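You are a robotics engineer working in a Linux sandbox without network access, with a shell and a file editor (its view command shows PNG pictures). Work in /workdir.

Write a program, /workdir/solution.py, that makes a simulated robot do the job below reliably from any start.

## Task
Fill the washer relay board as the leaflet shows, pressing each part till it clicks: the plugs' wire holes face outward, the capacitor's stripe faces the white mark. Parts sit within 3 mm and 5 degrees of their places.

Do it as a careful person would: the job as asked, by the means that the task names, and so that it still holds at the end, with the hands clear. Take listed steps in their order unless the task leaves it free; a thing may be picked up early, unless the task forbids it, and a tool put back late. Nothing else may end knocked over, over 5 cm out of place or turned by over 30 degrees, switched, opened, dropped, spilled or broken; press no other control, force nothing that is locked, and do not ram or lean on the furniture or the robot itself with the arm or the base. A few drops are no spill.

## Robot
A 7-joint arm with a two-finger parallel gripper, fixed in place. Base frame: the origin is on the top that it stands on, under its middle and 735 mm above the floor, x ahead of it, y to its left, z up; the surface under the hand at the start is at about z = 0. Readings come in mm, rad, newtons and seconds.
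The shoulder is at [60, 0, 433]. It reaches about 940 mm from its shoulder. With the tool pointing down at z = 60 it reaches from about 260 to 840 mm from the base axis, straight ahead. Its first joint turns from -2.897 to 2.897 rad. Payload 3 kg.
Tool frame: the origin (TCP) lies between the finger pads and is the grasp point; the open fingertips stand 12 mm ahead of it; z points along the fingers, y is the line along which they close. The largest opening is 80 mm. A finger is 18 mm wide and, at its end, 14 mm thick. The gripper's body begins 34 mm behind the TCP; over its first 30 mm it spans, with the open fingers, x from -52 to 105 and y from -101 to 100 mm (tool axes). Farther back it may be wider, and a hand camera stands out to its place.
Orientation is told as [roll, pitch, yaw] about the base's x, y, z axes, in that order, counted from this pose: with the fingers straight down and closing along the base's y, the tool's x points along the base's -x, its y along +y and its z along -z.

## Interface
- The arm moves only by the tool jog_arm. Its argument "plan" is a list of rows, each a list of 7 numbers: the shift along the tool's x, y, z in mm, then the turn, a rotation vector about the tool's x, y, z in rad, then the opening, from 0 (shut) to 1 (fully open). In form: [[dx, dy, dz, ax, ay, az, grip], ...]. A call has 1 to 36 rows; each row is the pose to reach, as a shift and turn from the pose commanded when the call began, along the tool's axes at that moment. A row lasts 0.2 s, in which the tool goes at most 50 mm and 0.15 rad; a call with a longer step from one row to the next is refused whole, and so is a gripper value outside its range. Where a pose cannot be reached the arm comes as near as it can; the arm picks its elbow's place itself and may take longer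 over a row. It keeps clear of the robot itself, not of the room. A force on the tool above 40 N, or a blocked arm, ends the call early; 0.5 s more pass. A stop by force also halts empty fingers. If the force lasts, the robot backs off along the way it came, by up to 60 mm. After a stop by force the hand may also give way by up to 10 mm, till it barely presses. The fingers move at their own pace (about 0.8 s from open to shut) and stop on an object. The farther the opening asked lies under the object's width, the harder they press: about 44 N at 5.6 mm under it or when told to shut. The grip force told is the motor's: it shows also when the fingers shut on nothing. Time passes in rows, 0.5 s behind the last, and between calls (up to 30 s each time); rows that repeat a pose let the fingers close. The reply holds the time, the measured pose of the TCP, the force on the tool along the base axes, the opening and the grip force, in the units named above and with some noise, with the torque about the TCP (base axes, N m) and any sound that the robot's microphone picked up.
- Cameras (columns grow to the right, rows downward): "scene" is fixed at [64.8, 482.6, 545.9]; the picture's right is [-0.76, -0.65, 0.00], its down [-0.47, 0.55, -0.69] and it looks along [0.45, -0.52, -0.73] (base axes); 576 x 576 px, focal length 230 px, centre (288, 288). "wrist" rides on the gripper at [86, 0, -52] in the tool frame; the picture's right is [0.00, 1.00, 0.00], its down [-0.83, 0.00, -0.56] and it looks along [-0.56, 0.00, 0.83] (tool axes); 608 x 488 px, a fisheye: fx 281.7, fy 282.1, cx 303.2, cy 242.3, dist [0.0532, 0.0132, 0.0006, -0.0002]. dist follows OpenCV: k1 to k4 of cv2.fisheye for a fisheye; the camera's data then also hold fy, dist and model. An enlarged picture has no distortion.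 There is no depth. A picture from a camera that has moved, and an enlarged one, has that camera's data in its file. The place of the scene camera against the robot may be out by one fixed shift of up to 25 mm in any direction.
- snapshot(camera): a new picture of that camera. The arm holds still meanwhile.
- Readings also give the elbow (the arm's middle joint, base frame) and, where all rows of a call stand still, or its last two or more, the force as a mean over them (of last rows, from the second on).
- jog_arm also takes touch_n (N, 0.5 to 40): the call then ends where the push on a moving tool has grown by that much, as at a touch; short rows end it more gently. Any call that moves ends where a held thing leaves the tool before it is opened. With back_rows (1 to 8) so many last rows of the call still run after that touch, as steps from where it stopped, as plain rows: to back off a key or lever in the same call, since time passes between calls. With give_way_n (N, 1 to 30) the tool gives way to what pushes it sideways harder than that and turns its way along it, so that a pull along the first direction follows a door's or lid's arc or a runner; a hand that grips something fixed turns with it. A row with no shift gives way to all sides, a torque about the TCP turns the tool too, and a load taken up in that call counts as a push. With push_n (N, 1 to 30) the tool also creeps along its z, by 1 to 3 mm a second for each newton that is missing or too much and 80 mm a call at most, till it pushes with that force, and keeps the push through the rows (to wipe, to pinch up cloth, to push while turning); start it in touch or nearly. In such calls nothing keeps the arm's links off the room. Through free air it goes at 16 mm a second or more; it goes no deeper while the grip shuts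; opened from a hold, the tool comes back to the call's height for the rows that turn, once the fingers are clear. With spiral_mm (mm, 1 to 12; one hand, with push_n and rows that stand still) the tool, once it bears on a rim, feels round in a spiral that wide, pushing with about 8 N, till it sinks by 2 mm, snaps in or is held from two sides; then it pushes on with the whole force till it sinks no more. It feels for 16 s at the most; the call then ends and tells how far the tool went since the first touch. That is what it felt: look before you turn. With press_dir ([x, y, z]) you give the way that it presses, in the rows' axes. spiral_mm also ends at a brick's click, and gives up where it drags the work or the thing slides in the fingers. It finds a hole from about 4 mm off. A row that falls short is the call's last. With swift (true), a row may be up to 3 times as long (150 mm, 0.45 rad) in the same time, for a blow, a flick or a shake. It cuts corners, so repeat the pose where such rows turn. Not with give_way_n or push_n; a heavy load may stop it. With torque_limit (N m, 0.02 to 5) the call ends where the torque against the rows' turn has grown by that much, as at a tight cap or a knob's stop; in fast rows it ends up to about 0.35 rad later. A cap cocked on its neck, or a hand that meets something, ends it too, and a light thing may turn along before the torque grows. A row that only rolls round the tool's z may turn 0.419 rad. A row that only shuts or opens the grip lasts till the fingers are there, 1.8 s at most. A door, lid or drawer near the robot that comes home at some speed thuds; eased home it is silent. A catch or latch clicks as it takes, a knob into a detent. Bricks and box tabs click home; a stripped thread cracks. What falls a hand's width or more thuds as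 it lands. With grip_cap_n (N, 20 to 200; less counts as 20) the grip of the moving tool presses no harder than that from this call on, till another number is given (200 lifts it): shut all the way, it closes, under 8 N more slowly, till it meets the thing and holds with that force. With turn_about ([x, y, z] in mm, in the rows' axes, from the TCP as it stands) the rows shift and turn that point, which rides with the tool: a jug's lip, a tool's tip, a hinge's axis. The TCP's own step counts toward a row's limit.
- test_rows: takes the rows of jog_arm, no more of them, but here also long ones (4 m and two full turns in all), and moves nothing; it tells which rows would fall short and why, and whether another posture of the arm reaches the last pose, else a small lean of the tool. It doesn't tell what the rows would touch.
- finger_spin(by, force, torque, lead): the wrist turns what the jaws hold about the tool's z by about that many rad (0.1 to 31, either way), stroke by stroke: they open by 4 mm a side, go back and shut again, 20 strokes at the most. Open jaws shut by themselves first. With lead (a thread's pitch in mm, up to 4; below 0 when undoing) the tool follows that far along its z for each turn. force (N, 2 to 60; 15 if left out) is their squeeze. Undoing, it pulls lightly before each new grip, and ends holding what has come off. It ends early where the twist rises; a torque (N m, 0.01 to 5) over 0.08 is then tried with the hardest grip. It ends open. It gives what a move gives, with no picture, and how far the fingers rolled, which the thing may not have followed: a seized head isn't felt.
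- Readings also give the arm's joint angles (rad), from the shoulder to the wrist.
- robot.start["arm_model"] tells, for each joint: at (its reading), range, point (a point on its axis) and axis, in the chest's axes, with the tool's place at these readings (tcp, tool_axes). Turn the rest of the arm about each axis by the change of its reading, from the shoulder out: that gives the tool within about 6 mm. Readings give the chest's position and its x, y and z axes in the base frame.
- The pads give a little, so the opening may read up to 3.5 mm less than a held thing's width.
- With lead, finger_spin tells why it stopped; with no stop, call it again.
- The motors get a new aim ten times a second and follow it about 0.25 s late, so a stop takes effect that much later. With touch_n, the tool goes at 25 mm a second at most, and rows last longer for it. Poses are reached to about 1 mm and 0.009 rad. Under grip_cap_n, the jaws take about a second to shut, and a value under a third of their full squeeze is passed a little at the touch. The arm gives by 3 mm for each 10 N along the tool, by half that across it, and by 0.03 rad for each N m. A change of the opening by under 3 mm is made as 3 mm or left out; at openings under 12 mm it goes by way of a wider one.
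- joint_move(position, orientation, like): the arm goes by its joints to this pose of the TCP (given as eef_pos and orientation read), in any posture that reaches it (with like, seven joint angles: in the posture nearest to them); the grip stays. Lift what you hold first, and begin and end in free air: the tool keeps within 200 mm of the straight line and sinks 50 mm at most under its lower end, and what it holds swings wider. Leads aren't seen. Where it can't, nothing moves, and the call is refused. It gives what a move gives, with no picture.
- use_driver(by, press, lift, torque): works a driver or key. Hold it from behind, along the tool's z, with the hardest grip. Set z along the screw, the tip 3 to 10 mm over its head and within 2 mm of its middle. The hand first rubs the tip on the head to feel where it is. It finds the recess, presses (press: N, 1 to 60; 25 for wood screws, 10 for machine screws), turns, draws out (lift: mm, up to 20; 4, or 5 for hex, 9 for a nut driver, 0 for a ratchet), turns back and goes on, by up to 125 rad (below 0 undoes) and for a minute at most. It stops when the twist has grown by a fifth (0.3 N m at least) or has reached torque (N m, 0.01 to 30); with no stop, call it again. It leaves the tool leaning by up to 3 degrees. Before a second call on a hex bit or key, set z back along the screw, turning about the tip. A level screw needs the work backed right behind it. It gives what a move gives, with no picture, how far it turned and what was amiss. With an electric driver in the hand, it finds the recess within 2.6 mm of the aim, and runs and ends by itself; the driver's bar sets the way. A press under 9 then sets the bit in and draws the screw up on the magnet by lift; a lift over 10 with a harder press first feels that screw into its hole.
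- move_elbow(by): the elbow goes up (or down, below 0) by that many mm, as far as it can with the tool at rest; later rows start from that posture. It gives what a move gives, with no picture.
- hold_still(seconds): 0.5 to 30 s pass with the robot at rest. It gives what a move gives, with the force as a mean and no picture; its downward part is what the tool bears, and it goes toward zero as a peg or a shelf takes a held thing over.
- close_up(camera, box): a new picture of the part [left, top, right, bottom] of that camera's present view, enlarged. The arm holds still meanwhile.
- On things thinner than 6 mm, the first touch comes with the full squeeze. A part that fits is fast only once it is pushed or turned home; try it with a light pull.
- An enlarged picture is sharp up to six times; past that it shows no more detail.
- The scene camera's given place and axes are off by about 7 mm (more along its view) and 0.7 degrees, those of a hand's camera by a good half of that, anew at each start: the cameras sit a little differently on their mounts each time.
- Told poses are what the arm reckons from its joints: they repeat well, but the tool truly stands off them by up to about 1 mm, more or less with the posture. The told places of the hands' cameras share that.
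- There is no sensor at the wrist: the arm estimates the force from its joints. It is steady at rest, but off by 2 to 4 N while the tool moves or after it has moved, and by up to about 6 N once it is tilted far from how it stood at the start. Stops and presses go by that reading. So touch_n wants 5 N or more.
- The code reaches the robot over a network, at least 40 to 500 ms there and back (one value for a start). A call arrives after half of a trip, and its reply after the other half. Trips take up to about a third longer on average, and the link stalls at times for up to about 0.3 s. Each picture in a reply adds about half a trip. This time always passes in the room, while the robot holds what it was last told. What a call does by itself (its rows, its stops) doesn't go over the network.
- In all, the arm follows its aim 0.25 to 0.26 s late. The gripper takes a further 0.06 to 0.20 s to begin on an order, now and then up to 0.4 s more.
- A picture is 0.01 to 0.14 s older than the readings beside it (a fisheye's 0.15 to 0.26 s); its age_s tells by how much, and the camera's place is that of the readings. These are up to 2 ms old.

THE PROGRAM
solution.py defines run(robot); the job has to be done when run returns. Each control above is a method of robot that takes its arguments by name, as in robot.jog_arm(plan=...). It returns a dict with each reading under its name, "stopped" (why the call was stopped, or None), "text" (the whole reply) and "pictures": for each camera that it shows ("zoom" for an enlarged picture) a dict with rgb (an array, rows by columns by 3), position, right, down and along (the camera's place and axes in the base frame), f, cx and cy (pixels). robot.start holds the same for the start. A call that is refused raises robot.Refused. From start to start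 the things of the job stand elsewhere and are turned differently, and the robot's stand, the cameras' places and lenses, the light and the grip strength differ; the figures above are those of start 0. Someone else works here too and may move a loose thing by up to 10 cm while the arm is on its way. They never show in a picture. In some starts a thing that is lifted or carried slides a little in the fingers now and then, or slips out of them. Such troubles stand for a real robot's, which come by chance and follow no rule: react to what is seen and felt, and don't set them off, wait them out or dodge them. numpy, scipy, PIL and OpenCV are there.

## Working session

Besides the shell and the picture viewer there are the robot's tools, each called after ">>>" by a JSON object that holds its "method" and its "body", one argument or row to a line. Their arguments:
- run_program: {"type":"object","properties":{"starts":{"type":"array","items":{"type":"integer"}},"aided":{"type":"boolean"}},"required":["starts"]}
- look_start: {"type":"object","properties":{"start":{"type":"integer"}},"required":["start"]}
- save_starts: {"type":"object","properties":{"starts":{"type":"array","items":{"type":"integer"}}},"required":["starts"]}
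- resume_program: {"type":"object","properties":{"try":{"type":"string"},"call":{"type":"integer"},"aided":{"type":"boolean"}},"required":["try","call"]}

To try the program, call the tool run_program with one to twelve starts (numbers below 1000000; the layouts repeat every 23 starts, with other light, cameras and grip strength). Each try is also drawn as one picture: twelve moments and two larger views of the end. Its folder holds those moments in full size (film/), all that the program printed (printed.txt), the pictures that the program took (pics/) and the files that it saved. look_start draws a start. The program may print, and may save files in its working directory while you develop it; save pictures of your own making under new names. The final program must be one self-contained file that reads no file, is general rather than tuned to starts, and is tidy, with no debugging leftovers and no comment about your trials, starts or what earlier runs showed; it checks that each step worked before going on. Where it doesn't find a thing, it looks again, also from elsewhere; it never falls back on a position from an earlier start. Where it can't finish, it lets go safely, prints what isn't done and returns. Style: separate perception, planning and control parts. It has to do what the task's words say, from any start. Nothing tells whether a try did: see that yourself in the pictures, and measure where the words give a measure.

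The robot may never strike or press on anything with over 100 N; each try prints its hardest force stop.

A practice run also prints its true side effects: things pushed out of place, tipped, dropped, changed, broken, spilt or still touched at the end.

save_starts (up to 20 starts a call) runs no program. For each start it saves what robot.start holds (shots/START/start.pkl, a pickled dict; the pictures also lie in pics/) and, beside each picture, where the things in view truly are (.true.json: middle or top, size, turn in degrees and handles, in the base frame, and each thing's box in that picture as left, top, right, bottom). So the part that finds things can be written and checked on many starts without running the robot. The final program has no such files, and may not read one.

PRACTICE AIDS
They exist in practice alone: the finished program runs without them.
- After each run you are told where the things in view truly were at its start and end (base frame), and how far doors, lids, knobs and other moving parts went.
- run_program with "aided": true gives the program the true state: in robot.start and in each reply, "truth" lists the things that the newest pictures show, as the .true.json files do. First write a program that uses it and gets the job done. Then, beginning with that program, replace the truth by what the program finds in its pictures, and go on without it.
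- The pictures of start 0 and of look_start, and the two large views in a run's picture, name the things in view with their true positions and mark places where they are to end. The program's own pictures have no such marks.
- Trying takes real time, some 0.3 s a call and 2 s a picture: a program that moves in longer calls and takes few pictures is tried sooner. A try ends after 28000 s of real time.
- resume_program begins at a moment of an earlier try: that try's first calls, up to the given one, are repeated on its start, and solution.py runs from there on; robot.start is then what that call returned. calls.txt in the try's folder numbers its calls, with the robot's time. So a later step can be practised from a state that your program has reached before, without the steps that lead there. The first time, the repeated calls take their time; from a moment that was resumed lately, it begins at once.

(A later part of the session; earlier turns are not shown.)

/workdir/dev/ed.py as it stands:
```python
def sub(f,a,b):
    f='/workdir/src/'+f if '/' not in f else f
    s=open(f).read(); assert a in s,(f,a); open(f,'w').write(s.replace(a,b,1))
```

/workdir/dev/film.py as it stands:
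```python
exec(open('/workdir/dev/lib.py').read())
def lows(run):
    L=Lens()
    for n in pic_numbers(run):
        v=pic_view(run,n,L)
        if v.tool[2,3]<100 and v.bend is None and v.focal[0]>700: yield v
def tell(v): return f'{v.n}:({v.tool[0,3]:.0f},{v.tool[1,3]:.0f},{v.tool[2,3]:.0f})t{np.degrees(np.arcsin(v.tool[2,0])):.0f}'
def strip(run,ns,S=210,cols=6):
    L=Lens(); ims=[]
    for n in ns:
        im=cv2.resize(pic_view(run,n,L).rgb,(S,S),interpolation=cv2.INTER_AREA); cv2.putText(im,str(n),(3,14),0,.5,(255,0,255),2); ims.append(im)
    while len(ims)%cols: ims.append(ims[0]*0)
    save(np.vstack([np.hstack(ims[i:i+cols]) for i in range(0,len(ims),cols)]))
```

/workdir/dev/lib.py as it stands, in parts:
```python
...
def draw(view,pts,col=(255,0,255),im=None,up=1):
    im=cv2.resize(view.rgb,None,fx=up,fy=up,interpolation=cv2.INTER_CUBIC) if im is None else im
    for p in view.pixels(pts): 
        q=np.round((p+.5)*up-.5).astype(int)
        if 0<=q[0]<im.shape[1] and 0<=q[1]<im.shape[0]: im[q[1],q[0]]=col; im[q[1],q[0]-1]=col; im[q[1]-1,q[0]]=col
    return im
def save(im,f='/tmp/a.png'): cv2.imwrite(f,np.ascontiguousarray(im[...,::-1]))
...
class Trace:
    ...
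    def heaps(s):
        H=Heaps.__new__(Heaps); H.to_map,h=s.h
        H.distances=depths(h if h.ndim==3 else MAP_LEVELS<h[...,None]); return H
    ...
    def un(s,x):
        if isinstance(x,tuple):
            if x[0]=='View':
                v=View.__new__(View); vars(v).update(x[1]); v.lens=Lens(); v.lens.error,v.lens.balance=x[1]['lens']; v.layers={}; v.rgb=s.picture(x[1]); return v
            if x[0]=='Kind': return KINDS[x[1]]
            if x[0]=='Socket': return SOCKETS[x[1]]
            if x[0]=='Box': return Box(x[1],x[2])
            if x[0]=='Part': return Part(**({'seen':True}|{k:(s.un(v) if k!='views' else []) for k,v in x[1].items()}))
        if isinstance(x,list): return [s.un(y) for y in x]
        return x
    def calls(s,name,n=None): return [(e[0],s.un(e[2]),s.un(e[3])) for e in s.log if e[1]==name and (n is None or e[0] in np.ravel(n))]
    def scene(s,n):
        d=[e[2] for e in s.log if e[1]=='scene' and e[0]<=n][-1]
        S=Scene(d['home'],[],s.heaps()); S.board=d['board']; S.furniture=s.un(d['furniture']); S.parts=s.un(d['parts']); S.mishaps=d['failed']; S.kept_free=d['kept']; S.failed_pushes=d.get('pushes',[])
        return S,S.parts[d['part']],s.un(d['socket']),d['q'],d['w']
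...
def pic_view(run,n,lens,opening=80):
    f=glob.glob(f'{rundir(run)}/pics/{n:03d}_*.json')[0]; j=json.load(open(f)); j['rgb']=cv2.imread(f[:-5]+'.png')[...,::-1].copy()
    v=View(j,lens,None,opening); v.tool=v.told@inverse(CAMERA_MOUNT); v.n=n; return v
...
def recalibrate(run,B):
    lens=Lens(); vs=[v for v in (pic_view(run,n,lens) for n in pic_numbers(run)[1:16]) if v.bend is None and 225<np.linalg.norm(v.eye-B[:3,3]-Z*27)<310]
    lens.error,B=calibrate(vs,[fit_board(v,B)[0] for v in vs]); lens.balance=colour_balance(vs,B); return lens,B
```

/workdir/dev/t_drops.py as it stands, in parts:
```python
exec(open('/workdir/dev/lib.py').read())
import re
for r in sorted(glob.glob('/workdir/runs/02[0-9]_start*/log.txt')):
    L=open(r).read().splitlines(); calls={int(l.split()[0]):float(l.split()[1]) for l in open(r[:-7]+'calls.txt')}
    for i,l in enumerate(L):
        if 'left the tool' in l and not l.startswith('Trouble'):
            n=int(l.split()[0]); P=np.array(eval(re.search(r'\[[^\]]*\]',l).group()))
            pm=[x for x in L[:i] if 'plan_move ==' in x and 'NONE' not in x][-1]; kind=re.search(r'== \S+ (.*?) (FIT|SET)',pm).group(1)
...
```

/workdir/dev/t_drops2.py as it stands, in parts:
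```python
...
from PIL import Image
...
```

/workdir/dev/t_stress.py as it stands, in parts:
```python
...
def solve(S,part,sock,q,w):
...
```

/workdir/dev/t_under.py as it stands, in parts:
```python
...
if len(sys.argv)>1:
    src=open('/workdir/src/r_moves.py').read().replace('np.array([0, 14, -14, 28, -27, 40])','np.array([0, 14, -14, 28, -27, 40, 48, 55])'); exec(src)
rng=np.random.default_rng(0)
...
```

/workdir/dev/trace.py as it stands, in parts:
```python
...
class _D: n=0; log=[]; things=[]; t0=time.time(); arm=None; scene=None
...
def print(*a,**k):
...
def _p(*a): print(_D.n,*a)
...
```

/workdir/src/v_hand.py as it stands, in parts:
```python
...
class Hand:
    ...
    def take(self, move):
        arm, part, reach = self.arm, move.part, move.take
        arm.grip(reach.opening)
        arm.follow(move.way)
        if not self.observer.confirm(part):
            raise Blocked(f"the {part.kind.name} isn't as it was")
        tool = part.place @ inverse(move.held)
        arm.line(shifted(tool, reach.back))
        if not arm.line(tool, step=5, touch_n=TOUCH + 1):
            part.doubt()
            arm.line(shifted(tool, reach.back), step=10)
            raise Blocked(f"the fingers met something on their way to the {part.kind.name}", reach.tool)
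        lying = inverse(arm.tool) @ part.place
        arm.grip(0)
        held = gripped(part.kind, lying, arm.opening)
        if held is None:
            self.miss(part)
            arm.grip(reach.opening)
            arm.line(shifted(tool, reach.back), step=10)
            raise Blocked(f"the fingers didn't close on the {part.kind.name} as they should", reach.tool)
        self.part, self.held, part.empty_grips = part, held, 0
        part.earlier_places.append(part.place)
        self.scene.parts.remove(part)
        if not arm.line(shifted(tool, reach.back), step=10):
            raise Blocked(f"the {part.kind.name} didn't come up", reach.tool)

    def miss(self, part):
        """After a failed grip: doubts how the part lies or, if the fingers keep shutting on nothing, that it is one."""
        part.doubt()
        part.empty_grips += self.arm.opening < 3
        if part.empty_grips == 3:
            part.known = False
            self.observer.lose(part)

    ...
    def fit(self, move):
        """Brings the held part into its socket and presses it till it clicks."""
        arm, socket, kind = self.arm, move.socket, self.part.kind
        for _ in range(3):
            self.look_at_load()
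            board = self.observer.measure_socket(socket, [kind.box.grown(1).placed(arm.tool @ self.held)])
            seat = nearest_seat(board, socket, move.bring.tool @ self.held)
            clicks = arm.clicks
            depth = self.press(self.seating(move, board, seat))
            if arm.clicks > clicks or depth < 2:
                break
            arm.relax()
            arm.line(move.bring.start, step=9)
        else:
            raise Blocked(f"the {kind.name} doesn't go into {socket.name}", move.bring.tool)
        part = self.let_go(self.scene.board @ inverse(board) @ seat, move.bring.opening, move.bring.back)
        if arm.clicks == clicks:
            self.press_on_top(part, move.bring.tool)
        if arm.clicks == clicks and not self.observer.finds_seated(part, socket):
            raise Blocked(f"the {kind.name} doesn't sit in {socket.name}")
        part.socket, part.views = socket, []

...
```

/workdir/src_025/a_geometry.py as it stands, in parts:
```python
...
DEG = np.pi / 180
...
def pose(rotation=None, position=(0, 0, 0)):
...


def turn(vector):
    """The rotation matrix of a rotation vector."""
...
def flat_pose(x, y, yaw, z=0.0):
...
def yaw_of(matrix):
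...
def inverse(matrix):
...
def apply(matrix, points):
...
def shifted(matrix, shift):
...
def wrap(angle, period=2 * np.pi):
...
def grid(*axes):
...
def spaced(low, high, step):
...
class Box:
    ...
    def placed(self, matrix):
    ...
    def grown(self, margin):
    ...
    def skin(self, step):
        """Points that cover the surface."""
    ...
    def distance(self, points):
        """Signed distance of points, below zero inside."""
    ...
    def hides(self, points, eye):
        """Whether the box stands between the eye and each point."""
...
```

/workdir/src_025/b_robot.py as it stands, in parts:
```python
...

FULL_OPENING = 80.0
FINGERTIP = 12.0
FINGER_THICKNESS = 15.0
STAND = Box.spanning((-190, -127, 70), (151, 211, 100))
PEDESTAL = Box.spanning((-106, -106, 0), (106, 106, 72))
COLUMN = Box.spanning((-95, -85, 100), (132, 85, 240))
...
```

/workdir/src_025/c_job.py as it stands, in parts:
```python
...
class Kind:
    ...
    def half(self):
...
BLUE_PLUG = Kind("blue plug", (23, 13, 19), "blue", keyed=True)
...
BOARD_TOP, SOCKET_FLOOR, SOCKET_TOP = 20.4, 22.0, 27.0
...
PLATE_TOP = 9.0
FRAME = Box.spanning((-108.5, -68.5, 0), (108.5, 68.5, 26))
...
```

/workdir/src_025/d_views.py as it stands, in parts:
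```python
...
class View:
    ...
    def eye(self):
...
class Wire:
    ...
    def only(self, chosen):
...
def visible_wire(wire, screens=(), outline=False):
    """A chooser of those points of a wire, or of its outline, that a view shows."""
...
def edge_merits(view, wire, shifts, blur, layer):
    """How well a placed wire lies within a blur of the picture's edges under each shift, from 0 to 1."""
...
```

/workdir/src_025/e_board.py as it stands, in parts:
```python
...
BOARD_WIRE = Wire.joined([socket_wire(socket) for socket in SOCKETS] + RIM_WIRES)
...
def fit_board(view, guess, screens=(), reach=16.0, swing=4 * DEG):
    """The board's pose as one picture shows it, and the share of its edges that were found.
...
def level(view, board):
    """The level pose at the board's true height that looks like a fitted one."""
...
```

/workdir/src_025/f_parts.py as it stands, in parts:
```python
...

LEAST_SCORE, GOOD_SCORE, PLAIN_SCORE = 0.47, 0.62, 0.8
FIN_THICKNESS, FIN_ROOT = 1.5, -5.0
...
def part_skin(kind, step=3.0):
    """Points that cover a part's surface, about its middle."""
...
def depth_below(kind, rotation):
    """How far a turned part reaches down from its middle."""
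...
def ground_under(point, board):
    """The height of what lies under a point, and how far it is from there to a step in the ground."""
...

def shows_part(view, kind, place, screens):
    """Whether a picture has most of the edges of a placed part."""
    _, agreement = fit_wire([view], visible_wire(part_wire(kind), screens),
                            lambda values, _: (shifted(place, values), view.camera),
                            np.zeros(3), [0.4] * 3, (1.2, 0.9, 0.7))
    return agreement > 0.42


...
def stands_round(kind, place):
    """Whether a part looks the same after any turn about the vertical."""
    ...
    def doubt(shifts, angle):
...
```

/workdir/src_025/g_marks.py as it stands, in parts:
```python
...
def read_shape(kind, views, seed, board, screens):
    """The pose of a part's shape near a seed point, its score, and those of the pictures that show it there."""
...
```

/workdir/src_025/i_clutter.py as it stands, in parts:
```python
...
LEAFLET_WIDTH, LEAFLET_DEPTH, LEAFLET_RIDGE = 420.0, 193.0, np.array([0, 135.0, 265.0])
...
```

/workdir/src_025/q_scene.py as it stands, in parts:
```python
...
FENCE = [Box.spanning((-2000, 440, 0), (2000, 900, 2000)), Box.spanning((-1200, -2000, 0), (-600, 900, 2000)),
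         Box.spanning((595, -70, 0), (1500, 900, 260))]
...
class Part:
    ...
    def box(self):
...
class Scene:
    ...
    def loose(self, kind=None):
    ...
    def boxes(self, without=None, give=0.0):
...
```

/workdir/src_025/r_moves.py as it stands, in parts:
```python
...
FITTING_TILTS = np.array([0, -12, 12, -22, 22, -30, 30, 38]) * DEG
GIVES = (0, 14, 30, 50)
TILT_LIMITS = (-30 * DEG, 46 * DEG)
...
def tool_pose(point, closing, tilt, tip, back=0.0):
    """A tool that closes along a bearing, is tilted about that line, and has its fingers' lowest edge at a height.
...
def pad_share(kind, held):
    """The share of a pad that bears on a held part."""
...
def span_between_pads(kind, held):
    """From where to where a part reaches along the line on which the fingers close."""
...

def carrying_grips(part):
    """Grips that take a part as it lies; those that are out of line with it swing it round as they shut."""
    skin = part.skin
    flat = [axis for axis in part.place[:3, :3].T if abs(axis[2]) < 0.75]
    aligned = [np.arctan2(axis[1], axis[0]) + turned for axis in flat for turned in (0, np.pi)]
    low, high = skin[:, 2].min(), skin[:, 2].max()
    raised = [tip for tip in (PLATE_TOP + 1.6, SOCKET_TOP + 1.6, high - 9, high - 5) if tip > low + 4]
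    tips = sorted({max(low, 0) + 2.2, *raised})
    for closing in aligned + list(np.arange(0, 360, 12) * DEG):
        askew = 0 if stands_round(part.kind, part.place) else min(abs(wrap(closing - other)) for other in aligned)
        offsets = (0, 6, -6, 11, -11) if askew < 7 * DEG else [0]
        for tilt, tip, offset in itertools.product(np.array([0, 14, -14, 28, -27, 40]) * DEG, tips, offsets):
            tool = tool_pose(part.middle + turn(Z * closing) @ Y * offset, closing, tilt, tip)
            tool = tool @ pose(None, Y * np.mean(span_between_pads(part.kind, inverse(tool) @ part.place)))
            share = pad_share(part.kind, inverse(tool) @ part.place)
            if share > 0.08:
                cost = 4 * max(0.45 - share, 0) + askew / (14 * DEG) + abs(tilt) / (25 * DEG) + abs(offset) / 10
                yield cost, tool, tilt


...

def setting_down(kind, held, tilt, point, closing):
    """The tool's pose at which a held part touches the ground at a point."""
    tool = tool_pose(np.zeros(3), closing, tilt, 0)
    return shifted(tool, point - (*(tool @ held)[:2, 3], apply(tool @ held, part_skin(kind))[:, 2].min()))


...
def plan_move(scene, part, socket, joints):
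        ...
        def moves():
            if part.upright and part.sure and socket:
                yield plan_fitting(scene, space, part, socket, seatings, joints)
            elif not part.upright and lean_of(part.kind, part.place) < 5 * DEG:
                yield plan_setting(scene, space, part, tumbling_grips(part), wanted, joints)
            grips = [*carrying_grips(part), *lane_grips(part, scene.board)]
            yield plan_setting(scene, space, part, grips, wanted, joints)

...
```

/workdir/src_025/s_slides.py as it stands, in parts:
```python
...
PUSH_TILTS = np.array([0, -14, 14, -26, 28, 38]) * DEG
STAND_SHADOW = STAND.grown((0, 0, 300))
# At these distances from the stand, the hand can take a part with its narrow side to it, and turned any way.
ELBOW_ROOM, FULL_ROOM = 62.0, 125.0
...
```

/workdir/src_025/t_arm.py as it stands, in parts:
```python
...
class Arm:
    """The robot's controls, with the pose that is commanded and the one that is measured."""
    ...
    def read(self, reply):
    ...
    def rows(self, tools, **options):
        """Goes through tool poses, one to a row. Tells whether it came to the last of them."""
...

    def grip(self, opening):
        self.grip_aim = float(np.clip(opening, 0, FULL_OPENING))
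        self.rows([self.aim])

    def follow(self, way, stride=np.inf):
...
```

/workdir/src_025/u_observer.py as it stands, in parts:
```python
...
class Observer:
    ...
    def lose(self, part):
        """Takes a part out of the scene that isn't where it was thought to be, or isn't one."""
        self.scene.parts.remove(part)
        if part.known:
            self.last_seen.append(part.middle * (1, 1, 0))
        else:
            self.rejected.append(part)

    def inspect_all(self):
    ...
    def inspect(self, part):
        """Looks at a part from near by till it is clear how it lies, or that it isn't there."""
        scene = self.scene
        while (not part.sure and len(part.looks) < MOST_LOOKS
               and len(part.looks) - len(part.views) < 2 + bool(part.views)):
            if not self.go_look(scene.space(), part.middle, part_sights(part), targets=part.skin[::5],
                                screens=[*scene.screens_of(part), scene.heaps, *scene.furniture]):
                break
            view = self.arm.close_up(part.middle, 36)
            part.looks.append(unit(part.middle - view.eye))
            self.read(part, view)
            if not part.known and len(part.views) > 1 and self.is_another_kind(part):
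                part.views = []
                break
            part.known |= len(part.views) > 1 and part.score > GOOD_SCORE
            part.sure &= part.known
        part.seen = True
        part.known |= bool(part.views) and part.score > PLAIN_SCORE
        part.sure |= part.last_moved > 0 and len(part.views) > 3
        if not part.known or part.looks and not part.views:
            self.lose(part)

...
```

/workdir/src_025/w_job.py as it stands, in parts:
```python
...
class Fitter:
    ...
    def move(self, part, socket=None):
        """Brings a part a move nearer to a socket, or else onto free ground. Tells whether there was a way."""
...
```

```bash
cd /workdir && export OMP_NUM_THREADS=1 OPENBLAS_NUM_THREADS=1 && python3 - <<'E'
exec(open('dev/ed.py').read())
sub('f_parts.py','''def shows_part(view, kind, place, screens):
    """Whether a picture has most of the edges of a placed part."""
''','''def shows_board_through(view, kind, place, board):
    """Whether a picture has those edges of the board that a placed part would hide: an empty socket is no part."""
    wire = visible_wire(BOARD_WIRE)(view, board).placed(board)
    wire = wire.only(kind.box.grown(-1.5).placed(place).hides(wire.points, view.eye))
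    shifts = grid(*[spaced(-1, 1, 0.5)] * 2, [0])
    return len(wire.points) > 11 and edge_merits(view, wire, shifts, 0.5, "tones").max() > 0.82


def shows_part(view, kind, place, board, screens):
    """Whether a picture has most of the edges of a placed part, and not the board's behind it."""
''')
sub('f_parts.py','''    return agreement > 0.42
''','''    return agreement > 0.42 and not shows_board_through(view, kind, place, board)
''')
sub('g_marks.py','shows_part(view, kind, place, screens)','shows_part(view, kind, place, board, screens)')
sub('f_parts.py','LEAST_SCORE, GOOD_SCORE, PLAIN_SCORE = 0.47, 0.62, 0.8','LEAST_SCORE, FAIR_SCORE, GOOD_SCORE, PLAIN_SCORE = 0.47, 0.58, 0.62, 0.8')
sub('u_observer.py','''        if not part.known or part.looks and not part.views:
''','''        if not part.known or part.looks and (not part.views or part.score < FAIR_SCORE):
''')
sub('u_observer.py','''        """Takes a part out of the scene that isn't where it was thought to be, or isn't one."""
        self.scene.parts.remove(part)
        if part.known:
            self.last_seen.append(part.middle * (1, 1, 0))
        else:
            self.rejected.append(part)
''','''        """Takes a part out of the scene that isn't plainly where it was thought to be, or isn't one."""
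        self.scene.parts.remove(part)
        if part.known:
            self.last_seen.append(part.middle * (1, 1, 0))
        if part.views or not part.known:
            self.rejected.append(part)
''')
sub('q_scene.py','empty_grips','failed_grips')
sub('v_hand.py','self.part, self.held, part.empty_grips = part, held, 0','self.part, self.held, part.failed_grips = part, held, 0')
sub('v_hand.py','''        """After a failed grip: doubts how the part lies or, if the fingers keep shutting on nothing, that it is one."""
        part.doubt()
        part.empty_grips += self.arm.opening < 3
        if part.empty_grips == 3:
''','''        """After a failed grip: doubts how the part lies or, if the grips keep failing, that it is one."""
        part.doubt()
        part.failed_grips += 1
        if part.failed_grips == 3:
''')
sub('r_moves.py','''        for tilt, tip, offset in itertools.product(np.array([0, 14, -14, 28, -27, 40]) * DEG, tips, offsets):''','''        for tilt, tip, offset in itertools.product(CARRYING_TILTS, tips, offsets):''')
sub('r_moves.py','''GIVES = (0, 14, 30, 50)''','''CARRYING_TILTS = np.array([0, 14, -14, 28, -27, 40, 47]) * DEG
GIVES = (0, 14, 30, 50)''')
sub('t_arm.py','''    def grip(self, opening):
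        self.grip_aim = float(np.clip(opening, 0, FULL_OPENING))
        self.rows([self.aim])
''','''    def grip(self, opening, force=FULL_SQUEEZE):
        self.grip_aim = float(np.clip(opening, 0, FULL_OPENING))
        self.rows([self.aim], grip_cap_n=force)
''')
sub('b_robot.py','''FULL_OPENING = 80.0
''','''FULL_OPENING = 80.0
LIGHT_SQUEEZE, FULL_SQUEEZE = 20, 200
''')
sub('v_hand.py','''        lying = inverse(arm.tool) @ part.place
        arm.grip(0)
''','''        lying = inverse(arm.tool) @ part.place
        arm.grip(0, LIGHT_SQUEEZE)
''')
sub('v_hand.py','''        arm, socket, kind = self.arm, move.socket, self.part.kind
        for _ in range(3):
''','''        arm, socket, kind = self.arm, move.socket, self.part.kind
        arm.grip(0, FULL_SQUEEZE)
        for _ in range(3):
''')
E
sed -i "s/if x\[0\]=='Part': return Part(\*\*({'seen':True}|{k:(s.un(v) if k!='views' else \[\]) for k,v in x\[1\].items()}))/if x[0]=='Part': return Part(**({'seen':True}|{k:(s.un(v) if k!='views' else []) for k,v in x[1].items() if k!='empty_grips'}))/" dev/lib.py; grep -c empty_grips dev/lib.py
cat >> dev/trace.py <<'E'
_ag=Arm.grip
def _grip(s,o,*a):
    r0=s.robot; w=s.opening; t=s.time; _ag(s,o,*a)
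    if o==0: _p('  grip',a,'w',w,'>',s.opening,'F',_D.last.get('grasp_force'),'dt %.1f'%(s.time-t))
Arm.grip=_grip
E
sed -i 's/^            _D.n+=1$/            _D.n+=1; _D.last=r/' dev/trace.py
python3 - <<'E'
exec(open('/workdir/dev/film.py').read())
r='025_start313'; lens,B=recalibrate(r,flat_pose(230,-115,-90*DEG))
v=pic_view(r,797,lens); B=level(v,fit_board(v,B,(),30,6*DEG)[0])
views=[]; P=np.array((192,-182,30.))
for n in [807,813,817,821,824]:
    v=pic_view(r,n,lens,40); place,score,vs=read_shape(BLUE_PLUG,[*views,v],P,B,[])
    if vs: views=vs; P=place[:3,3]
    print('empty socket',n,round(score,2),len(vs))
E
./build.sh dev
```

```text
1
empty socket 807 0.78 0
empty socket 813 0.65 0
empty socket 817 0.59 0
empty socket 821 0.54 0
empty socket 824 0.64 0
3242 solution.py
```

>>> {"method": "run_program", "body": {
  "starts": [315,319]
}}

```text
start 315: the program ran to its end; ended at 2538 s after 1326 calls; force stops 0; side effects: none; picture: runs/026_start315/film.png
truly, at the start (base frame, mm): small transformer middle [260.0, 73.0, 22.0], turned -90.0 degrees; can capacitor middle [308.0, -543.0, 18.0], turned 31.0 degrees; heat sink middle [198.0, 10.0, 22.0], turned 0.0 degrees; heater relay middle [211.0, -543.0, 16.0], turned -62.0 degrees; cube relay middle [260.0, -55.0, 20.0], turned 90.0 degrees; cube relay middle [204.0, 112.0, 17.0], turned 90.0 degrees; cube relay middle [273.0, -428.0, 17.0], turned 95.0 degrees; round buzzer middle [198.0, -55.0, 17.0], turned 90.0 degrees; fuse carrier middle [267.0, -487.0, 15.0], turned -6.0 degrees; red terminal plug middle [266.0, -521.0, 16.0], turned -22.0 degrees; white terminal plug middle [198.0, 70.0, 19.0], turned -90.0 degrees; blue terminal plug middle [324.0, -494.0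, 11.0], turned -167.0 degrees; relay board leaflet middle [470.0, -514.0, 133.0], turned -86.0 degrees; washer relay board middle [230.0, -215.0, 22.0], turned -90.0 degrees; yellow towel middle [259.0, -687.0, 24.0], its own corners [[277.0, -603.0, 3.0], [333.0, -693.0, 5.0], [291.0, -837.0, 13.0], [282.0, -622.0, 40.0]], 24% lying open; relay fixture plate middle [230.0, -215.0, 13.0], turned -90.0 degrees
truly, at the end (base frame, mm): small transformer middle [267.0, -146.0, 35.0], turned -90.0 degrees; can capacitor middle [269.0, -194.0, 37.0], turned -90.0 degrees; heat sink middle [269.0, -238.0, 35.0], turned 90.0 degrees; heater relay middle [270.0, -287.0, 33.0], turned 90.0 degrees; cube relay middle [229.0, -149.0, 33.0], turned 90.0 degrees; cube relay middle [229.0, -194.0, 33.0], turned 90.0 degrees; cube relay middle [229.0, -239.0, 33.0], turned 90.0 degrees; round buzzer middle [230.0, -287.0, 30.0], turned 89.0 degrees; fuse carrier middle [189.0, -145.0, 31.0], turned 90.0 degrees; red terminal plug middle [269.0, -520.0, 16.0], turned -22.0 degrees; white terminal plug middle [390.0, -294.0, 7.0], turned -23.0 degrees; blue terminal plug middle [190.0, -284.0, 32.0], turned -90.0 degrees; washer relay board middle [231.0, -215.0, 22.0], turned -90.0 degrees; relay fixture plate middle [231.0, -215.0, 13.0], turned -90.0 degrees; relay board leaflet middle [470.0, -514.0, 133.0], turned -86.0 degrees
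Not done: J2, J1

start 319: the program ran to its end; ended at 1318 s after 955 calls; force stops 0; side effects: none; picture: runs/026_start319/film.png
truly, at the start (base frame, mm): small transformer middle [195.0, 431.0, 19.0], turned -98.0 degrees; can capacitor middle [273.0, -81.0, 18.0], turned -176.0 degrees; heat sink middle [250.0, 382.0, 17.0], turned -63.0 degrees; heater relay middle [169.0, -238.0, 16.0], turned 73.0 degrees; cube relay middle [308.0, 360.0, 17.0], turned -93.0 degrees; cube relay middle [260.0, 310.0, 20.0], turned 90.0 degrees; cube relay middle [292.0, -227.0, 17.0], turned 151.0 degrees; round buzzer middle [198.0, 245.0, 17.0], turned 90.0 degrees; fuse carrier middle [205.0, -125.0, 15.0], turned -100.0 degrees; red terminal plug middle [261.0, -281.0, 7.0], turned -62.0 degrees; white terminal plug middle [198.0, 370.0, 19.0], turned -90.0 degrees; blue terminal plug middle [167.0, -77.0, 16.0], turned -178.0 degrees; relay board leaflet middle [524.0, -183.0, 133.0], turned -98.0 degrees; washer relay board middle [230.0, 85.0, 22.0], turned -90.0 degrees; relay fixture plate middle [230.0, 85.0, 13.0], turned -90.0 degrees
truly, at the end (base frame, mm): small transformer middle [266.0, 153.0, 35.0], turned 90.0 degrees; can capacitor middle [268.0, 105.0, 37.0], turned -90.0 degrees; heat sink middle [268.0, 61.0, 35.0], turned -90.0 degrees; heater relay middle [268.0, 12.0, 33.0], turned 90.0 degrees; cube relay middle [228.0, 61.0, 33.0], turned -90.0 degrees; cube relay middle [228.0, 151.0, 33.0], turned 90.0 degrees; cube relay middle [228.0, 106.0, 33.0], turned -90.0 degrees; round buzzer middle [228.0, 13.0, 30.0], turned 86.0 degrees; fuse carrier middle [188.0, 155.0, 31.0], turned -90.0 degrees; red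 terminal plug middle [188.0, 109.0, 32.0], turned -90.0 degrees; white terminal plug middle [188.0, 65.0, 32.0], turned -90.0 degrees; blue terminal plug middle [188.0, 16.0, 32.0], turned -90.0 degrees; washer relay board middle [230.0, 85.0, 22.0], turned -90.0 degrees; relay fixture plate middle [230.0, 85.0, 13.0], turned -90.0 degrees; relay board leaflet middle [524.0, -183.0, 133.0], turned -98.0 degrees
The board is filled.
```

```bash
cd /workdir; L=runs/026_start315/log.txt; n=$(grep -n "== J2" $L | head -1 | cut -d: -f1); tail -n +$n $L | cut -c1-175 | head -90
```

```text
926 plan_move == J2 white plug FIT tilt -22>-22 open 32 to (187 -235 44) [4s]
931 relocate white plug 0.75 d(0.9 -0.7 -0.0) 1.1 
934   grip (20,) w 32.7 > 17.9 F 19.1 dt 1.8
950     joint_move {} [349.5, -166.8, 273.6] F [-0.3, 1.2, 1.5] w 4.9 the held thing left the tool thud 
Trouble: the arm didn't get there (the held thing left the tool; the commanded pose is now the measured one).
955 fit_board 0.73 (0.1 0.2 -0.3)(-0.1 -0.0 -0.0) 
955 measure_board stroke-> (-0,0,0.0)
969 scan white :0.73(389 -294)
974 read_shape white plug v[974]/974 0.87 (389.4 -294.1 6.5) tilt 90 yaw 157.1 
978 read_shape white plug v[974, 978]/978 0.78 (389.7 -294.0 6.5) tilt 90 yaw 157.6 
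978 inspect white plug SURE 2/2 0.78 (389.7 -294.0 6.5) tilt 90 yaw -22.3
978 plan_move == J2 white plug NONE [5s]
978 plan_move == - white plug NONE [4s]
978 plan_nudge stroke white plug NONE 
Trouble: there is no way to take the white plug.
979     jog_arm {'touch_n': 20} [383.5, -259.6, 141.9] F [0.1, 0.6, -0.1] w 39.9   
989 fit_board 0.73 (-0.0 -0.1 -0.2)(-0.1 -0.1 0.0) 
989 measure_board stroke-> (-0,0,0.1)
992 read_shape white plug v[992]/992 0.82 (389.7 -294.1 6.5) tilt 90 yaw 158.5 
997 read_shape white plug v[992, 997]/997 0.80 (389.8 -294.1 6.5) tilt 90 yaw 158.2 
997 inspect white plug SURE 2/2 0.80 (389.8 -294.1 6.4) tilt 90 yaw -21.8
997 plan_move == J2 white plug NONE [5s]
997 plan_move == - white plug NONE 
997 plan_nudge stroke white plug NONE 
Trouble: there is no way to take the white plug.
998     jog_arm {'touch_n': 20} [383.3, -259.5, 141.8] F [0.2, 0.3, 0.3] w 39.9   
1003 fit_board 0.75 (0.3 -0.1 0.0)(-0.1 -0.1 -0.0) 
1003 measure_board stroke-> (-0,0,0.0)
1006 read_shape white plug v[1006]/1006 0.82 (389.6 -294.2 6.5) tilt 90 yaw 158.5 
1011 read_shape white plug v[1006, 1011]/1011 0.80 (389.7 -294.2 6.5) tilt 90 yaw 158.2 
1011 inspect white plug SURE 2/2 0.80 (389.7 -294.2 6.4) tilt 90 yaw -21.8
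1011 plan_move == J2 white plug NONE [5s]
1011 plan_move == - white plug NONE [3s]
1011 plan_nudge stroke white plug NONE 
Trouble: there is no way to take the white plug.
1012     jog_arm {'touch_n': 20} [383.3, -259.6, 142.0] F [0.0, 0.5, 0.7] w 39.9   
1017 fit_board 0.74 (-0.0 -0.0 0.0)(0.0 -0.1 0.0) 
1017 measure_board stroke-> (-0,-0,0.0)
1020 read_shape white plug v[1020]/1020 0.81 (389.6 -294.1 6.5) tilt 90 yaw 158.4 
1025 read_shape white plug v[1020, 1025]/1025 0.79 (389.8 -294.0 6.5) tilt 90 yaw 158.1 
1025 inspect white plug SURE 2/2 0.79 (389.8 -294.0 6.4) tilt 90 yaw -21.9
1025 plan_move == J2 white plug NONE [5s]
1025 plan_move == - white plug NONE [3s]
1025 plan_nudge stroke white plug NONE 
Trouble: there is no way to take the white plug.
1026     jog_arm {'touch_n': 20} [383.3, -260.1, 142.3] F [-0.2, 0.7, 1.0] w 39.9   
1031 fit_board 0.74 (-0.0 -0.1 -0.3)(-0.1 -0.1 0.0) 
1031 measure_board stroke-> (-0,0,0.1)
1034 read_shape white plug v[1034]/1034 0.82 (389.6 -294.2 6.5) tilt 90 yaw 158.5 
1039 read_shape white plug v[1034, 1039]/1039 0.80 (389.7 -294.1 6.5) tilt 90 yaw 158.2 
1039 inspect white plug SURE 2/2 0.80 (389.7 -294.2 6.4) tilt 90 yaw -21.8
1039 plan_move == J2 white plug NONE [5s]
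1039 plan_move == - white plug NONE [3s]
1039 plan_nudge stroke white plug NONE 
Trouble: there is no way to take the white plug.
1040     jog_arm {'touch_n': 20} [383.5, -260.1, 141.6] F [-0.4, 0.6, 0.0] w 39.9   
1045 fit_board 0.74 (0.1 -0.1 0.0)(-0.1 -0.1 -0.0) 
1045 measure_board stroke-> (-0,-0,0.0)
1048 read_shape white plug v[1048]/1048 0.82 (389.6 -294.3 6.5) tilt 90 yaw 158.5 
1053 read_shape white plug v[1048, 1053]/1053 0.80 (389.7 -294.1 6.5) tilt 90 yaw 158.3 
1053 orient white plug 0.28 3.30 
1061 read_shape white plug v[1048, 1053, 1061]/1061 0.78 (389.7 -294.0 6.5) tilt 90 yaw 157.9 
1061 inspect white plug SURE 3/3 0.78 (389.7 -294.0 6.4) tilt 90 yaw -22.1
1061 plan_slide [(0, -80, 20, '0')] grief 3.2 
1062   grip () w 39.9 > 0.0 F 24.9 dt 5.2
1066     jog_arm {'touch_n': 37.0} [149.5, -214.3, 15.5] F [-26.2, 2.8, 4.3] w 0.0   
1068     jog_arm {'touch_n': 20} [142.7, -214.5, 71.3] F [-0.9, 1.0, 0.8] w 0.0   
1071 fit_board 0.73 (0.1 3.2 0.1)(0.0 -0.2 -0.3) 
1071 measure_board stroke-> (-0,13,-0.3)
1071 plan_slide [(0, -80, 10, '0')] grief 1.7 
1072   grip () w 0.0 > 0.0 F 25.0 dt 3.9
1075     jog_arm {'touch_n': 37.0} [155.9, -214.8, 15.0] F [-12.4, 1.9, 2.7] w 0.0   
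1077     jog_arm {'touch_n': 20} [148.8, -214.7, 70.7] F [-0.4, 1.0, 0.9] w 0.0   
1080 fit_board 0.73 (-0.2 -3.7 -0.0)(-0.0 -0.2 0.8) 
1080 measure_board stroke-> (-1,19,0.5)
1080 plan_slide [] grief 0.0 
1080 plan_move == J2 white plug NONE [5s]
1080 plan_move == - white plug NONE [3s]
1080 plan_nudge stroke white plug NONE 
Trouble: there is no way to take the white plug.
1083 fit_board 0.73 (0.2 -0.0 -0.0)(-0.0 -0.1 0.0) 
1083 measure_board stroke-> (-0,19,0.5)
1086 read_shape white plug v[1086]/1086 0.81 (389.4 -294.2 6.5) tilt 90 yaw 158.3 
1091 read_shape white plug v[1086, 1091]/1091 0.78 (389.7 -294.0 6.5) tilt 90 yaw 158.2 
1091 orient white plug 0.03 3.30 
1099 read_shape white plug v[1086, 1091, 1099]/1099 0.76 (389.6 -294.0 6.5) tilt 90 yaw 157.8 
1099 orient white plug 0.01 4.85 
1103 read_shape white plug v[1086, 1091, 1099, 1103]/1103 0.73 (389.9 -294.0 6.5) tilt 90 yaw 157.7 
1103 inspect white plug SURE 4/4 0.73 (389.9 -294.0 6.4) tilt 90 yaw -22.2
1103 plan_move == J2 white plug NONE [5s]
```

```bash
cd /workdir && export OMP_NUM_THREADS=1 OPENBLAS_NUM_THREADS=1 && python3 dev/t_drops.py | grep 026_; grep -h "Trouble" runs/026_start31?/log.txt | sort | uniq -c; grep -h "  grip" runs/026_start319/log.txt | head -14
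```

```text
026_start315 852 joint_move blue plug [  88.2 -527.8   98. ] -> [  53.1 -438.5    6.5] dist 96 since 7 dt 1.4
026_start315 950 joint_move white plug [ 349.5 -166.8  273.6] -> [ 389.7 -294.     6.5] dist 133 since 19 dt 1.7
      2 Trouble: the arm didn't get there (the held thing left the tool; the commanded pose is now the measured one).
      1 Trouble: the fuse carrier isn't as it was.
     19 Trouble: there is no way to take the white plug.
191   grip (20,) w 32.0 > 17.0 F 18.4 dt 1.6
220   grip (20,) w 31.0 > 17.8 F 18.8 dt 1.4
226   grip (200,) w 17.8 > 17.8 F 31.8 dt 1.3
244   grip (20,) w 40.8 > 26.5 F 19.3 dt 1.4
269   grip (20,) w 45.5 > 31.5 F 19.1 dt 1.4
280   grip (200,) w 31.5 > 31.5 F 30.9 dt 1.2
301   grip (20,) w 41.5 > 27.2 F 18.9 dt 1.4
326   grip (20,) w 41.2 > 27.5 F 18.7 dt 1.3
341   grip (200,) w 27.5 > 27.2 F 31.4 dt 1.2
365   grip (20,) w 42.2 > 27.5 F 18.4 dt 1.3
394   grip (20,) w 43.5 > 27.5 F 18.6 dt 1.6
400   grip (200,) w 27.5 > 27.2 F 31.0 dt 1.3
418   grip (20,) w 33.2 > 18.5 F 19.0 dt 1.6
424   grip (200,) w 18.5 > 18.2 F 31.9 dt 1.3
```

```bash
cd /workdir && export OMP_NUM_THREADS=1 OPENBLAS_NUM_THREADS=1 && grep -n "find_leaflet" runs/026_start315/log.txt; python3 - <<'E'
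exec(open('/workdir/dev/film.py').read())
T=Trace('026_start315'); S,part,sock,q,w=T.scene(978)
print([(b.frame[:3,3].round().tolist(),b.half.round().tolist()) for b in S.furniture[:2]], [round(float(b.distance(part.skin).min()),1) for b in S.furniture], S.heaps.distance(part.middle))
V=[T.un(e[2][0]) for e in T.log if e[1]=='find_spots' and 955<e[0]<974]+[T.un(e[2][1])[-1] for e in T.log if e[1]=='read_shape' and e[0] in (974,978)]
L=T.calls('find_leaflet')[-1][2]
ims=[]
for v in V[-3:]:
    edge=np.concatenate([np.outer(np.linspace(-1,1,120),X*210)]+[s*X*210+np.outer(np.linspace(0,1,80),LEAFLET_RIDGE) for s in (-1,1)])
    im=draw(v,apply(L,edge)); ims.append(cv2.resize(im,(426,426)))
save(np.hstack(ims))
E
```

```text
2:11 find_leaflet (368.3 -521.0 0.0) tilt 0 yaw -87.2 
8:31 find_leaflet (372.6 -519.7 0.0) tilt 0 yaw -87.2 
[([479.0, -515.0, 115.0], [216.0, 47.0, 151.0]), ([509.0, -513.0, 80.0], [216.0, 56.0, 80.0])] [-3.8, 42.0, 267.3, 666.0, 504.6] 300.57864
```

View /tmp/a.png

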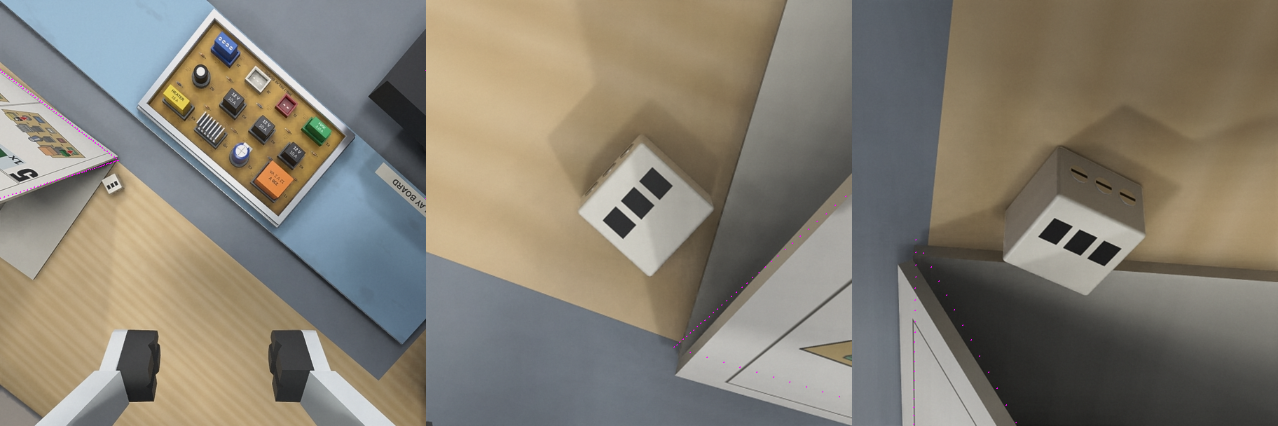

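```bash
cd /workdir && export OMP_NUM_THREADS=1 OPENBLAS_NUM_THREADS=1 && cat > dev/t_against.py <<'E'
exec(open('/workdir/dev/t_stress.py').read().split("if sys.argv[0]")[0])
RUNS=sorted(glob.glob('/workdir/runs/02[012]_start*'))
def against(seed):
    """a part slides from a point of its way in a random direction till it meets something"""
    rng=np.random.default_rng(seed); r=RUNS[rng.integers(len(RUNS))]; T=Trace(r)
    ns=[e[0] for e in T.log if e[1]=='scene' and e[2]['socket'] is not None and e[2]['q'] is not None]
    n=ns[rng.integers(len(ns))]; S,part,sock,q,w=T.scene(n); S.mishaps=[]; S.kept_free=[]
    S.furniture=S.furniture[:-3]+[b.placed(S.home) for b in FENCE]
    things={'plate':S.boxes(part)[0],'frame':FRAME.placed(S.board)}|{f'part{i}':o.box for i,o in enumerate(S.loose()) if o is not part}
    things|={f'leaflet{i}':b.grown((-6,-3,0)) for i,b in enumerate(S.furniture[:-3])}
    want=['leaflet','leaflet','plate','frame','part'][seed%5]
    for _ in range(1500):
        P=part.middle+(rng.uniform(0,1)*(apply(S.home,(rng.uniform(-250,250),rng.uniform(-50,220),0))-part.middle)); a=turn(Z*rng.uniform(0,2*np.pi))@X
        R=turn(Z*rng.uniform(0,2*np.pi))@[np.eye(3),turn(X*np.pi/2),turn(X*-np.pi/2),turn(Y*np.pi/2),turn(X*np.pi)][rng.integers(5)]
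        g,step=ground_under(P,S.board)
        if g==SOCKET_FLOOR or step<14: continue
        T0=pose(R,(*P[:2],g+depth_below(part.kind,R))); sk=apply(T0,part_skin(part.kind,6.))+Z*.3
        D=np.array([b.distance(sk[None]+a*np.arange(0,130,2.)[:,None,None]).min(1) for b in things.values()]); hit=np.nonzero(D.min(0)<0)[0]
        if not len(hit) or hit[0]==0: continue
        name=list(things)[D[:,hit[0]].argmin()]; place=shifted(T0,a*(2*hit[0]-2)); P=place[:3,3]
        if not name.startswith(want) or ground_under(P,S.board)[0]!=g or S.heaps.distance(P*(1,1,0))<8 or STAND_SHADOW.distance(P)<0: continue
        part.place=place; part.seen=part.sure=True; return r,n,S,part,sock,q,w,name
if sys.argv[0].endswith('t_against.py'):
  for seed in (range(*map(int,sys.argv[1].split(':'))) if ':' in sys.argv[1] else map(int,sys.argv[1:])):
    c=against(seed)
    if not c: continue
    r,n,S,part,sock,q,w,name=c; t=time.time(); b=S.furniture[1]
    L=apply(inverse(b.frame),part.middle)+Y*136 if 'leaf' in name else apply(inverse(S.board),part.middle)
    print(seed,r[-3:],n,name,part.kind.name,L[:2].round(),'stand %.0f heap %.0f'%(STAND_SHADOW.distance(part.middle),S.heaps.distance(part.middle)),solve(S,part,sock,q,w),'%.0fs'%(time.time()-t),flush=True)
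E
(timeout 540 python3 dev/t_against.py 0:200:2 > /tmp/a0.txt 2>&1 &) ; timeout 540 python3 dev/t_against.py 1:200:2 > /tmp/a1.txt 2>&1; sleep 20; cat /tmp/a0.txt /tmp/a1.txt | awk '{gsub(/[0-9]/,"",$4); n[$4]++; if (/FAIL|LONG/) f[$4]++} END{for(k in n) print k,n[k],f[k]}'; cat /tmp/a0.txt /tmp/a1.txt | grep "FAIL\|LONG\|Error" | sort -k4,4
```

```text
 5 
part, 2 
filter(None, 1 
, 7 
part 15 
plate 22 
. 1 
%.f'%(STAND_SHADOW.distance(part.middle),S.heaps.distance(part.middle)),solve(S,part,sock,q,w),'%.fs'%(time.time()-t),flush=True) 1 
frame 23 2
leaflet 46 10
call 1 
is 1 
None] 1 
28 251 1251 frame blue plug [121. -23.] stand 86 heap 265 WMMMMMMM LONG 38s
98 230 1039 frame red plug [121. -27.] stand 137 heap 255  FAIL 11s
TypeError: 'NoneType' object is not subscriptable
35 210 625 leaflet0 heat sink [-226.   73.] stand 327 heap 323  FAIL 11s
5 253 827 leaflet0 white plug [-221.   64.] stand 298 heap 295  FAIL 11s
6 244 585 leaflet0 cube relay [-223.   47.] stand 311 heap 271  FAIL 10s
61 243 412 leaflet0 cube relay [-223.   48.] stand 348 heap 360  FAIL 10s
81 209 585 leaflet0 cube relay [-223.   32.] stand 210 heap 289  FAIL 9s
91 255 436 leaflet0 heat sink [-226.   54.] stand 232 heap 304  FAIL 11s
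95 244 585 leaflet0 cube relay [-222.   53.] stand 316 heap 274  FAIL 10s
41 251 1316 leaflet1 blue plug [-223.  130.] stand 283 heap 307  FAIL 8s
70 251 833 leaflet1 cube relay [-221.  114.] stand 274 heap 292  FAIL 13s
90 251 833 leaflet1 cube relay [-221.  116.] stand 275 heap 292  FAIL 12s
```

```bash
cd /workdir && export OMP_NUM_THREADS=1 OPENBLAS_NUM_THREADS=1 && grep -h -B22 "^TypeError" /tmp/a0.txt /tmp/a1.txt | cut -c1-150 | grep -v "\^^"; grep -h leaflet /tmp/a0.txt /tmp/a1.txt | grep -v FAIL | cut -c1-90 | head -40 | awk '{print $1,$(NF-7),$(NF-6),$(NF-1)}' | tr '\n' ';'; grep -n "def yaw_of" -A3 src/a_geometry.py
```

```text
109 247 691 part0 cube relay [136.   7.] stand 175 heap 237 MMI 9s
111 245 355 leaflet0 heater relay [-189.  -12.] stand 328 heap 269 MI 3s
113 219 199 frame capacitor [120.  75.] stand 154 heap 243 MI 2s
Traceback (most recent call last):
  File "/workdir/dev/t_against.py", line 29, in <module>
    print(seed,r[-3:],n,name,part.kind.name,L[:2].round(),'stand %.0f heap %.0f'%(STAND_SHADOW.distance(part.middle),S.heaps.distance(part.middle)),so
                                                                                                                                                    ~~
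  File "<string>", line 26, in solve
  File "/workdir/src/r_moves.py", line 325, in plan_move
    for move in filter(None, moves()):
  File "/workdir/src/r_moves.py", line 323, in moves
    yield plan_setting(scene, space, part, grips, wanted, joints)
  File "/workdir/src/r_moves.py", line 293, in plan_setting
    found = connect(space, part, joints, [(0.08 * rank, take, reach) for rank, reach in enumerate(options)])
  File "/workdir/src/r_moves.py", line 101, in connect
    costs = take.costs_from(joints)[:, None] + bring.costs_from(take.joints)
  File "/workdir/src/p_motion.py", line 35, in costs_from
    return self.costs + 0.3 * np.linalg.norm(self.joints - joints[..., None, :], axis=-1)
TypeError: 'NoneType' object is not subscriptable
0 [-153. -12.] MMI;10 [-218. 41.] MMMI;16 [-101. -11.] MMI;20 [-69. -19.] MMI;26 [-220. 12.] MI;30 [-220. -3.] MMI;36 [-222. -10.] MI;40 [-159. -14.] MMI;46 [-177. -15.] MMI;50 [-85. -16.] MMI;56 [-194. -9.] MMI;60 [-150. -17.] MMI;66 [-125. -12.] MMMI;76 [-106. -13.] MMI;80 [-178. -11.] MMMI;86 [-130. -11.] MMI;96 [-45. -13.] MMMI;100 [-168. -13.] MMMI;106 [-163. -11.] MI;110 [-30. -12.] MMI;116 [-142. -21.] MMI;1 [-168. -14.] MMI;11 [-153. -19.] MMI;15 [-153. -13.] MMI;21 [-158. -13.] MMI;25 [-198. -18.] MMMI;31 [-220. -5.] MMI;45 [-187. -16.] MMI;51 [-213. -6.] MI;55 [-183. -12.] MI;65 8. -12.] MMI;71 [-191. -14.] MMI;75 [-220. 45.] MMI;85 [-141. -16.] MMI;101 [-89. -10.] MMMI;105 [-197. -11.] MI;111 [-189. -12.] MI;51:def yaw_of(matrix):
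52-    return np.arctan2(matrix[1, 0], matrix[0, 0])
53-
54-
```

```bash
cd /workdir && export OMP_NUM_THREADS=1 OPENBLAS_NUM_THREADS=1 && python3 - <<'E'
exec(open('dev/ed.py').read())
s=open('src/r_moves.py').read()
a,b=s.index('def carrying_grips'),s.index('def setting_down')
s=s[:a]+'''def centred_grips(part, closing, tilts, offsets):
    """Grips along a bearing that close evenly on a part, at each height that may do: a cost, the pose and the tilt."""
    low, high = part.skin[:, 2].min(), part.skin[:, 2].max()
    raised = [tip for tip in (PLATE_TOP + 1.6, SOCKET_TOP + 1.6, high - 9, high - 5) if tip > low + 4]
    for tilt, tip, offset in itertools.product(tilts, sorted({max(low, 0) + 2.2, *raised}), offsets):
        tool = tool_pose(part.middle + turn(Z * closing) @ Y * offset, closing, tilt, tip)
        tool = tool @ pose(None, Y * np.mean(span_between_pads(part.kind, inverse(tool) @ part.place)))
        share = pad_share(part.kind, inverse(tool) @ part.place)
        if share > 0.06:
            yield 4 * max(0.45 - share, 0) + abs(tilt) / (25 * DEG) + abs(offset) / 10, tool, tilt


def carrying_grips(part):
    """Grips that take a part as it lies; those that are out of line with it swing it round as they shut."""
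    flat = [axis for axis in part.place[:3, :3].T if abs(axis[2]) < 0.75]
    aligned = [np.arctan2(axis[1], axis[0]) + turned for axis in flat for turned in (0, np.pi)]
    for closing in aligned + list(np.arange(0, 360, 12) * DEG):
        askew = 0 if stands_round(part.kind, part.place) else min(abs(wrap(closing - other)) for other in aligned)
        offsets = (0, 6, -6, 11, -11) if askew < 7 * DEG else [0]
        for cost, tool, tilt in centred_grips(part, closing, CARRYING_TILTS, offsets):
            yield cost + askew / (14 * DEG), tool, tilt


def lane_grips(scene, part):
    """Grips in line with the sockets or the furniture, for a part that has fallen close to them; a corner may do."""
    near = [box for box in (FRAME.placed(scene.board), STAND_SHADOW, *scene.furniture) if box.distance(part.middle) < 25]
    for bearing in {round(yaw_of(box.frame) % (np.pi / 2), 2) for box in near}:
        for closing in bearing + np.arange(4) * np.pi / 2:
            for cost, tool, tilt in centred_grips(part, closing, LANE_TILTS, np.arange(-12, 13, 1.5)):
                yield cost + 3, tool, tilt


'''+s[b:]
s=s.replace('CARRYING_TILTS = np.array([0, 14, -14, 28, -27, 40, 47]) * DEG\n','CARRYING_TILTS = np.array([0, 14, -14, 28, -27, 40]) * DEG\nLANE_TILTS = np.array([0, -28, 47, 54]) * DEG\n')
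s=s.replace('lane_grips(part, scene.board)','lane_grips(scene, part)')
open('src/r_moves.py','w').write(s)
sub('s_slides.py','STAND_SHADOW = STAND.grown((0, 0, 300))\n','')
sub('b_robot.py','PEDESTAL = Box','STAND_SHADOW = STAND.grown((0, 0, 300))\nPEDESTAL = Box')
E
sed -i "s/S,part,sock,q,w=T.scene(n); S.mishaps=\[\]; S.kept_free=\[\]/S,part,sock,q,w=T.scene(n); S.mishaps=[]; S.kept_free=[]\n    if q is None: return None/" dev/t_against.py
(timeout 500 python3 dev/t_against.py 35 5 6 61 81 91 > /tmp/a0.txt 2>&1 &) ; timeout 500 python3 dev/t_against.py 95 41 70 90 98 28 > /tmp/a1.txt 2>&1; python3 - <<'E'
exec(open('/workdir/dev/t_stress.py').read().split("if sys.argv[0]")[0])
print('315',solve(*Trace('026_start315').scene(978)))
E
cat /tmp/a0.txt /tmp/a1.txt
```

```text
315 MMMMMMMM LONG
35 210 625 leaflet0 heat sink [-226.   73.] stand 327 heap 323 MMI 17s
5 253 827 leaflet0 white plug [-221.   64.] stand 298 heap 295  FAIL 23s
6 244 585 leaflet0 cube relay [-223.   47.] stand 311 heap 271 MMI 7s
61 243 412 leaflet0 cube relay [-223.   48.] stand 348 heap 360 MI 4s
81 209 585 leaflet0 cube relay [-223.   32.] stand 210 heap 289  FAIL 14s
91 255 436 leaflet0 heat sink [-226.   54.] stand 232 heap 304 MMMI 17s
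126 219 173 leaflet0 capacitor [ 85. -10.] stand 319 heap 129 MI 4s
128 254 742 frame fuse carrier [119. -55.] stand 144 heap 254 MMI 9s
130 255 556 leaflet0 cube relay [-222.   31.] stand 209 heap 289  FAIL 15s
132 261 306 plate transformer [-203.   97.] stand 177 heap 174 MI 5s
95 244 585 leaflet0 cube relay [-222.   53.] stand 316 heap 274 MMI 11s
41 251 1316 leaflet1 blue plug [-223.  130.] stand 283 heap 307  FAIL 17s
70 251 833 leaflet1 cube relay [-221.  114.] stand 274 heap 292  FAIL 18s
90 251 833 leaflet1 cube relay [-221.  116.] stand 275 heap 292  FAIL 16s
98 230 1039 frame red plug [121. -27.] stand 137 heap 255 MMI 6s
28 251 1251 frame blue plug [121. -23.] stand 86 heap 265 WMMMMMMM LONG 42s
```

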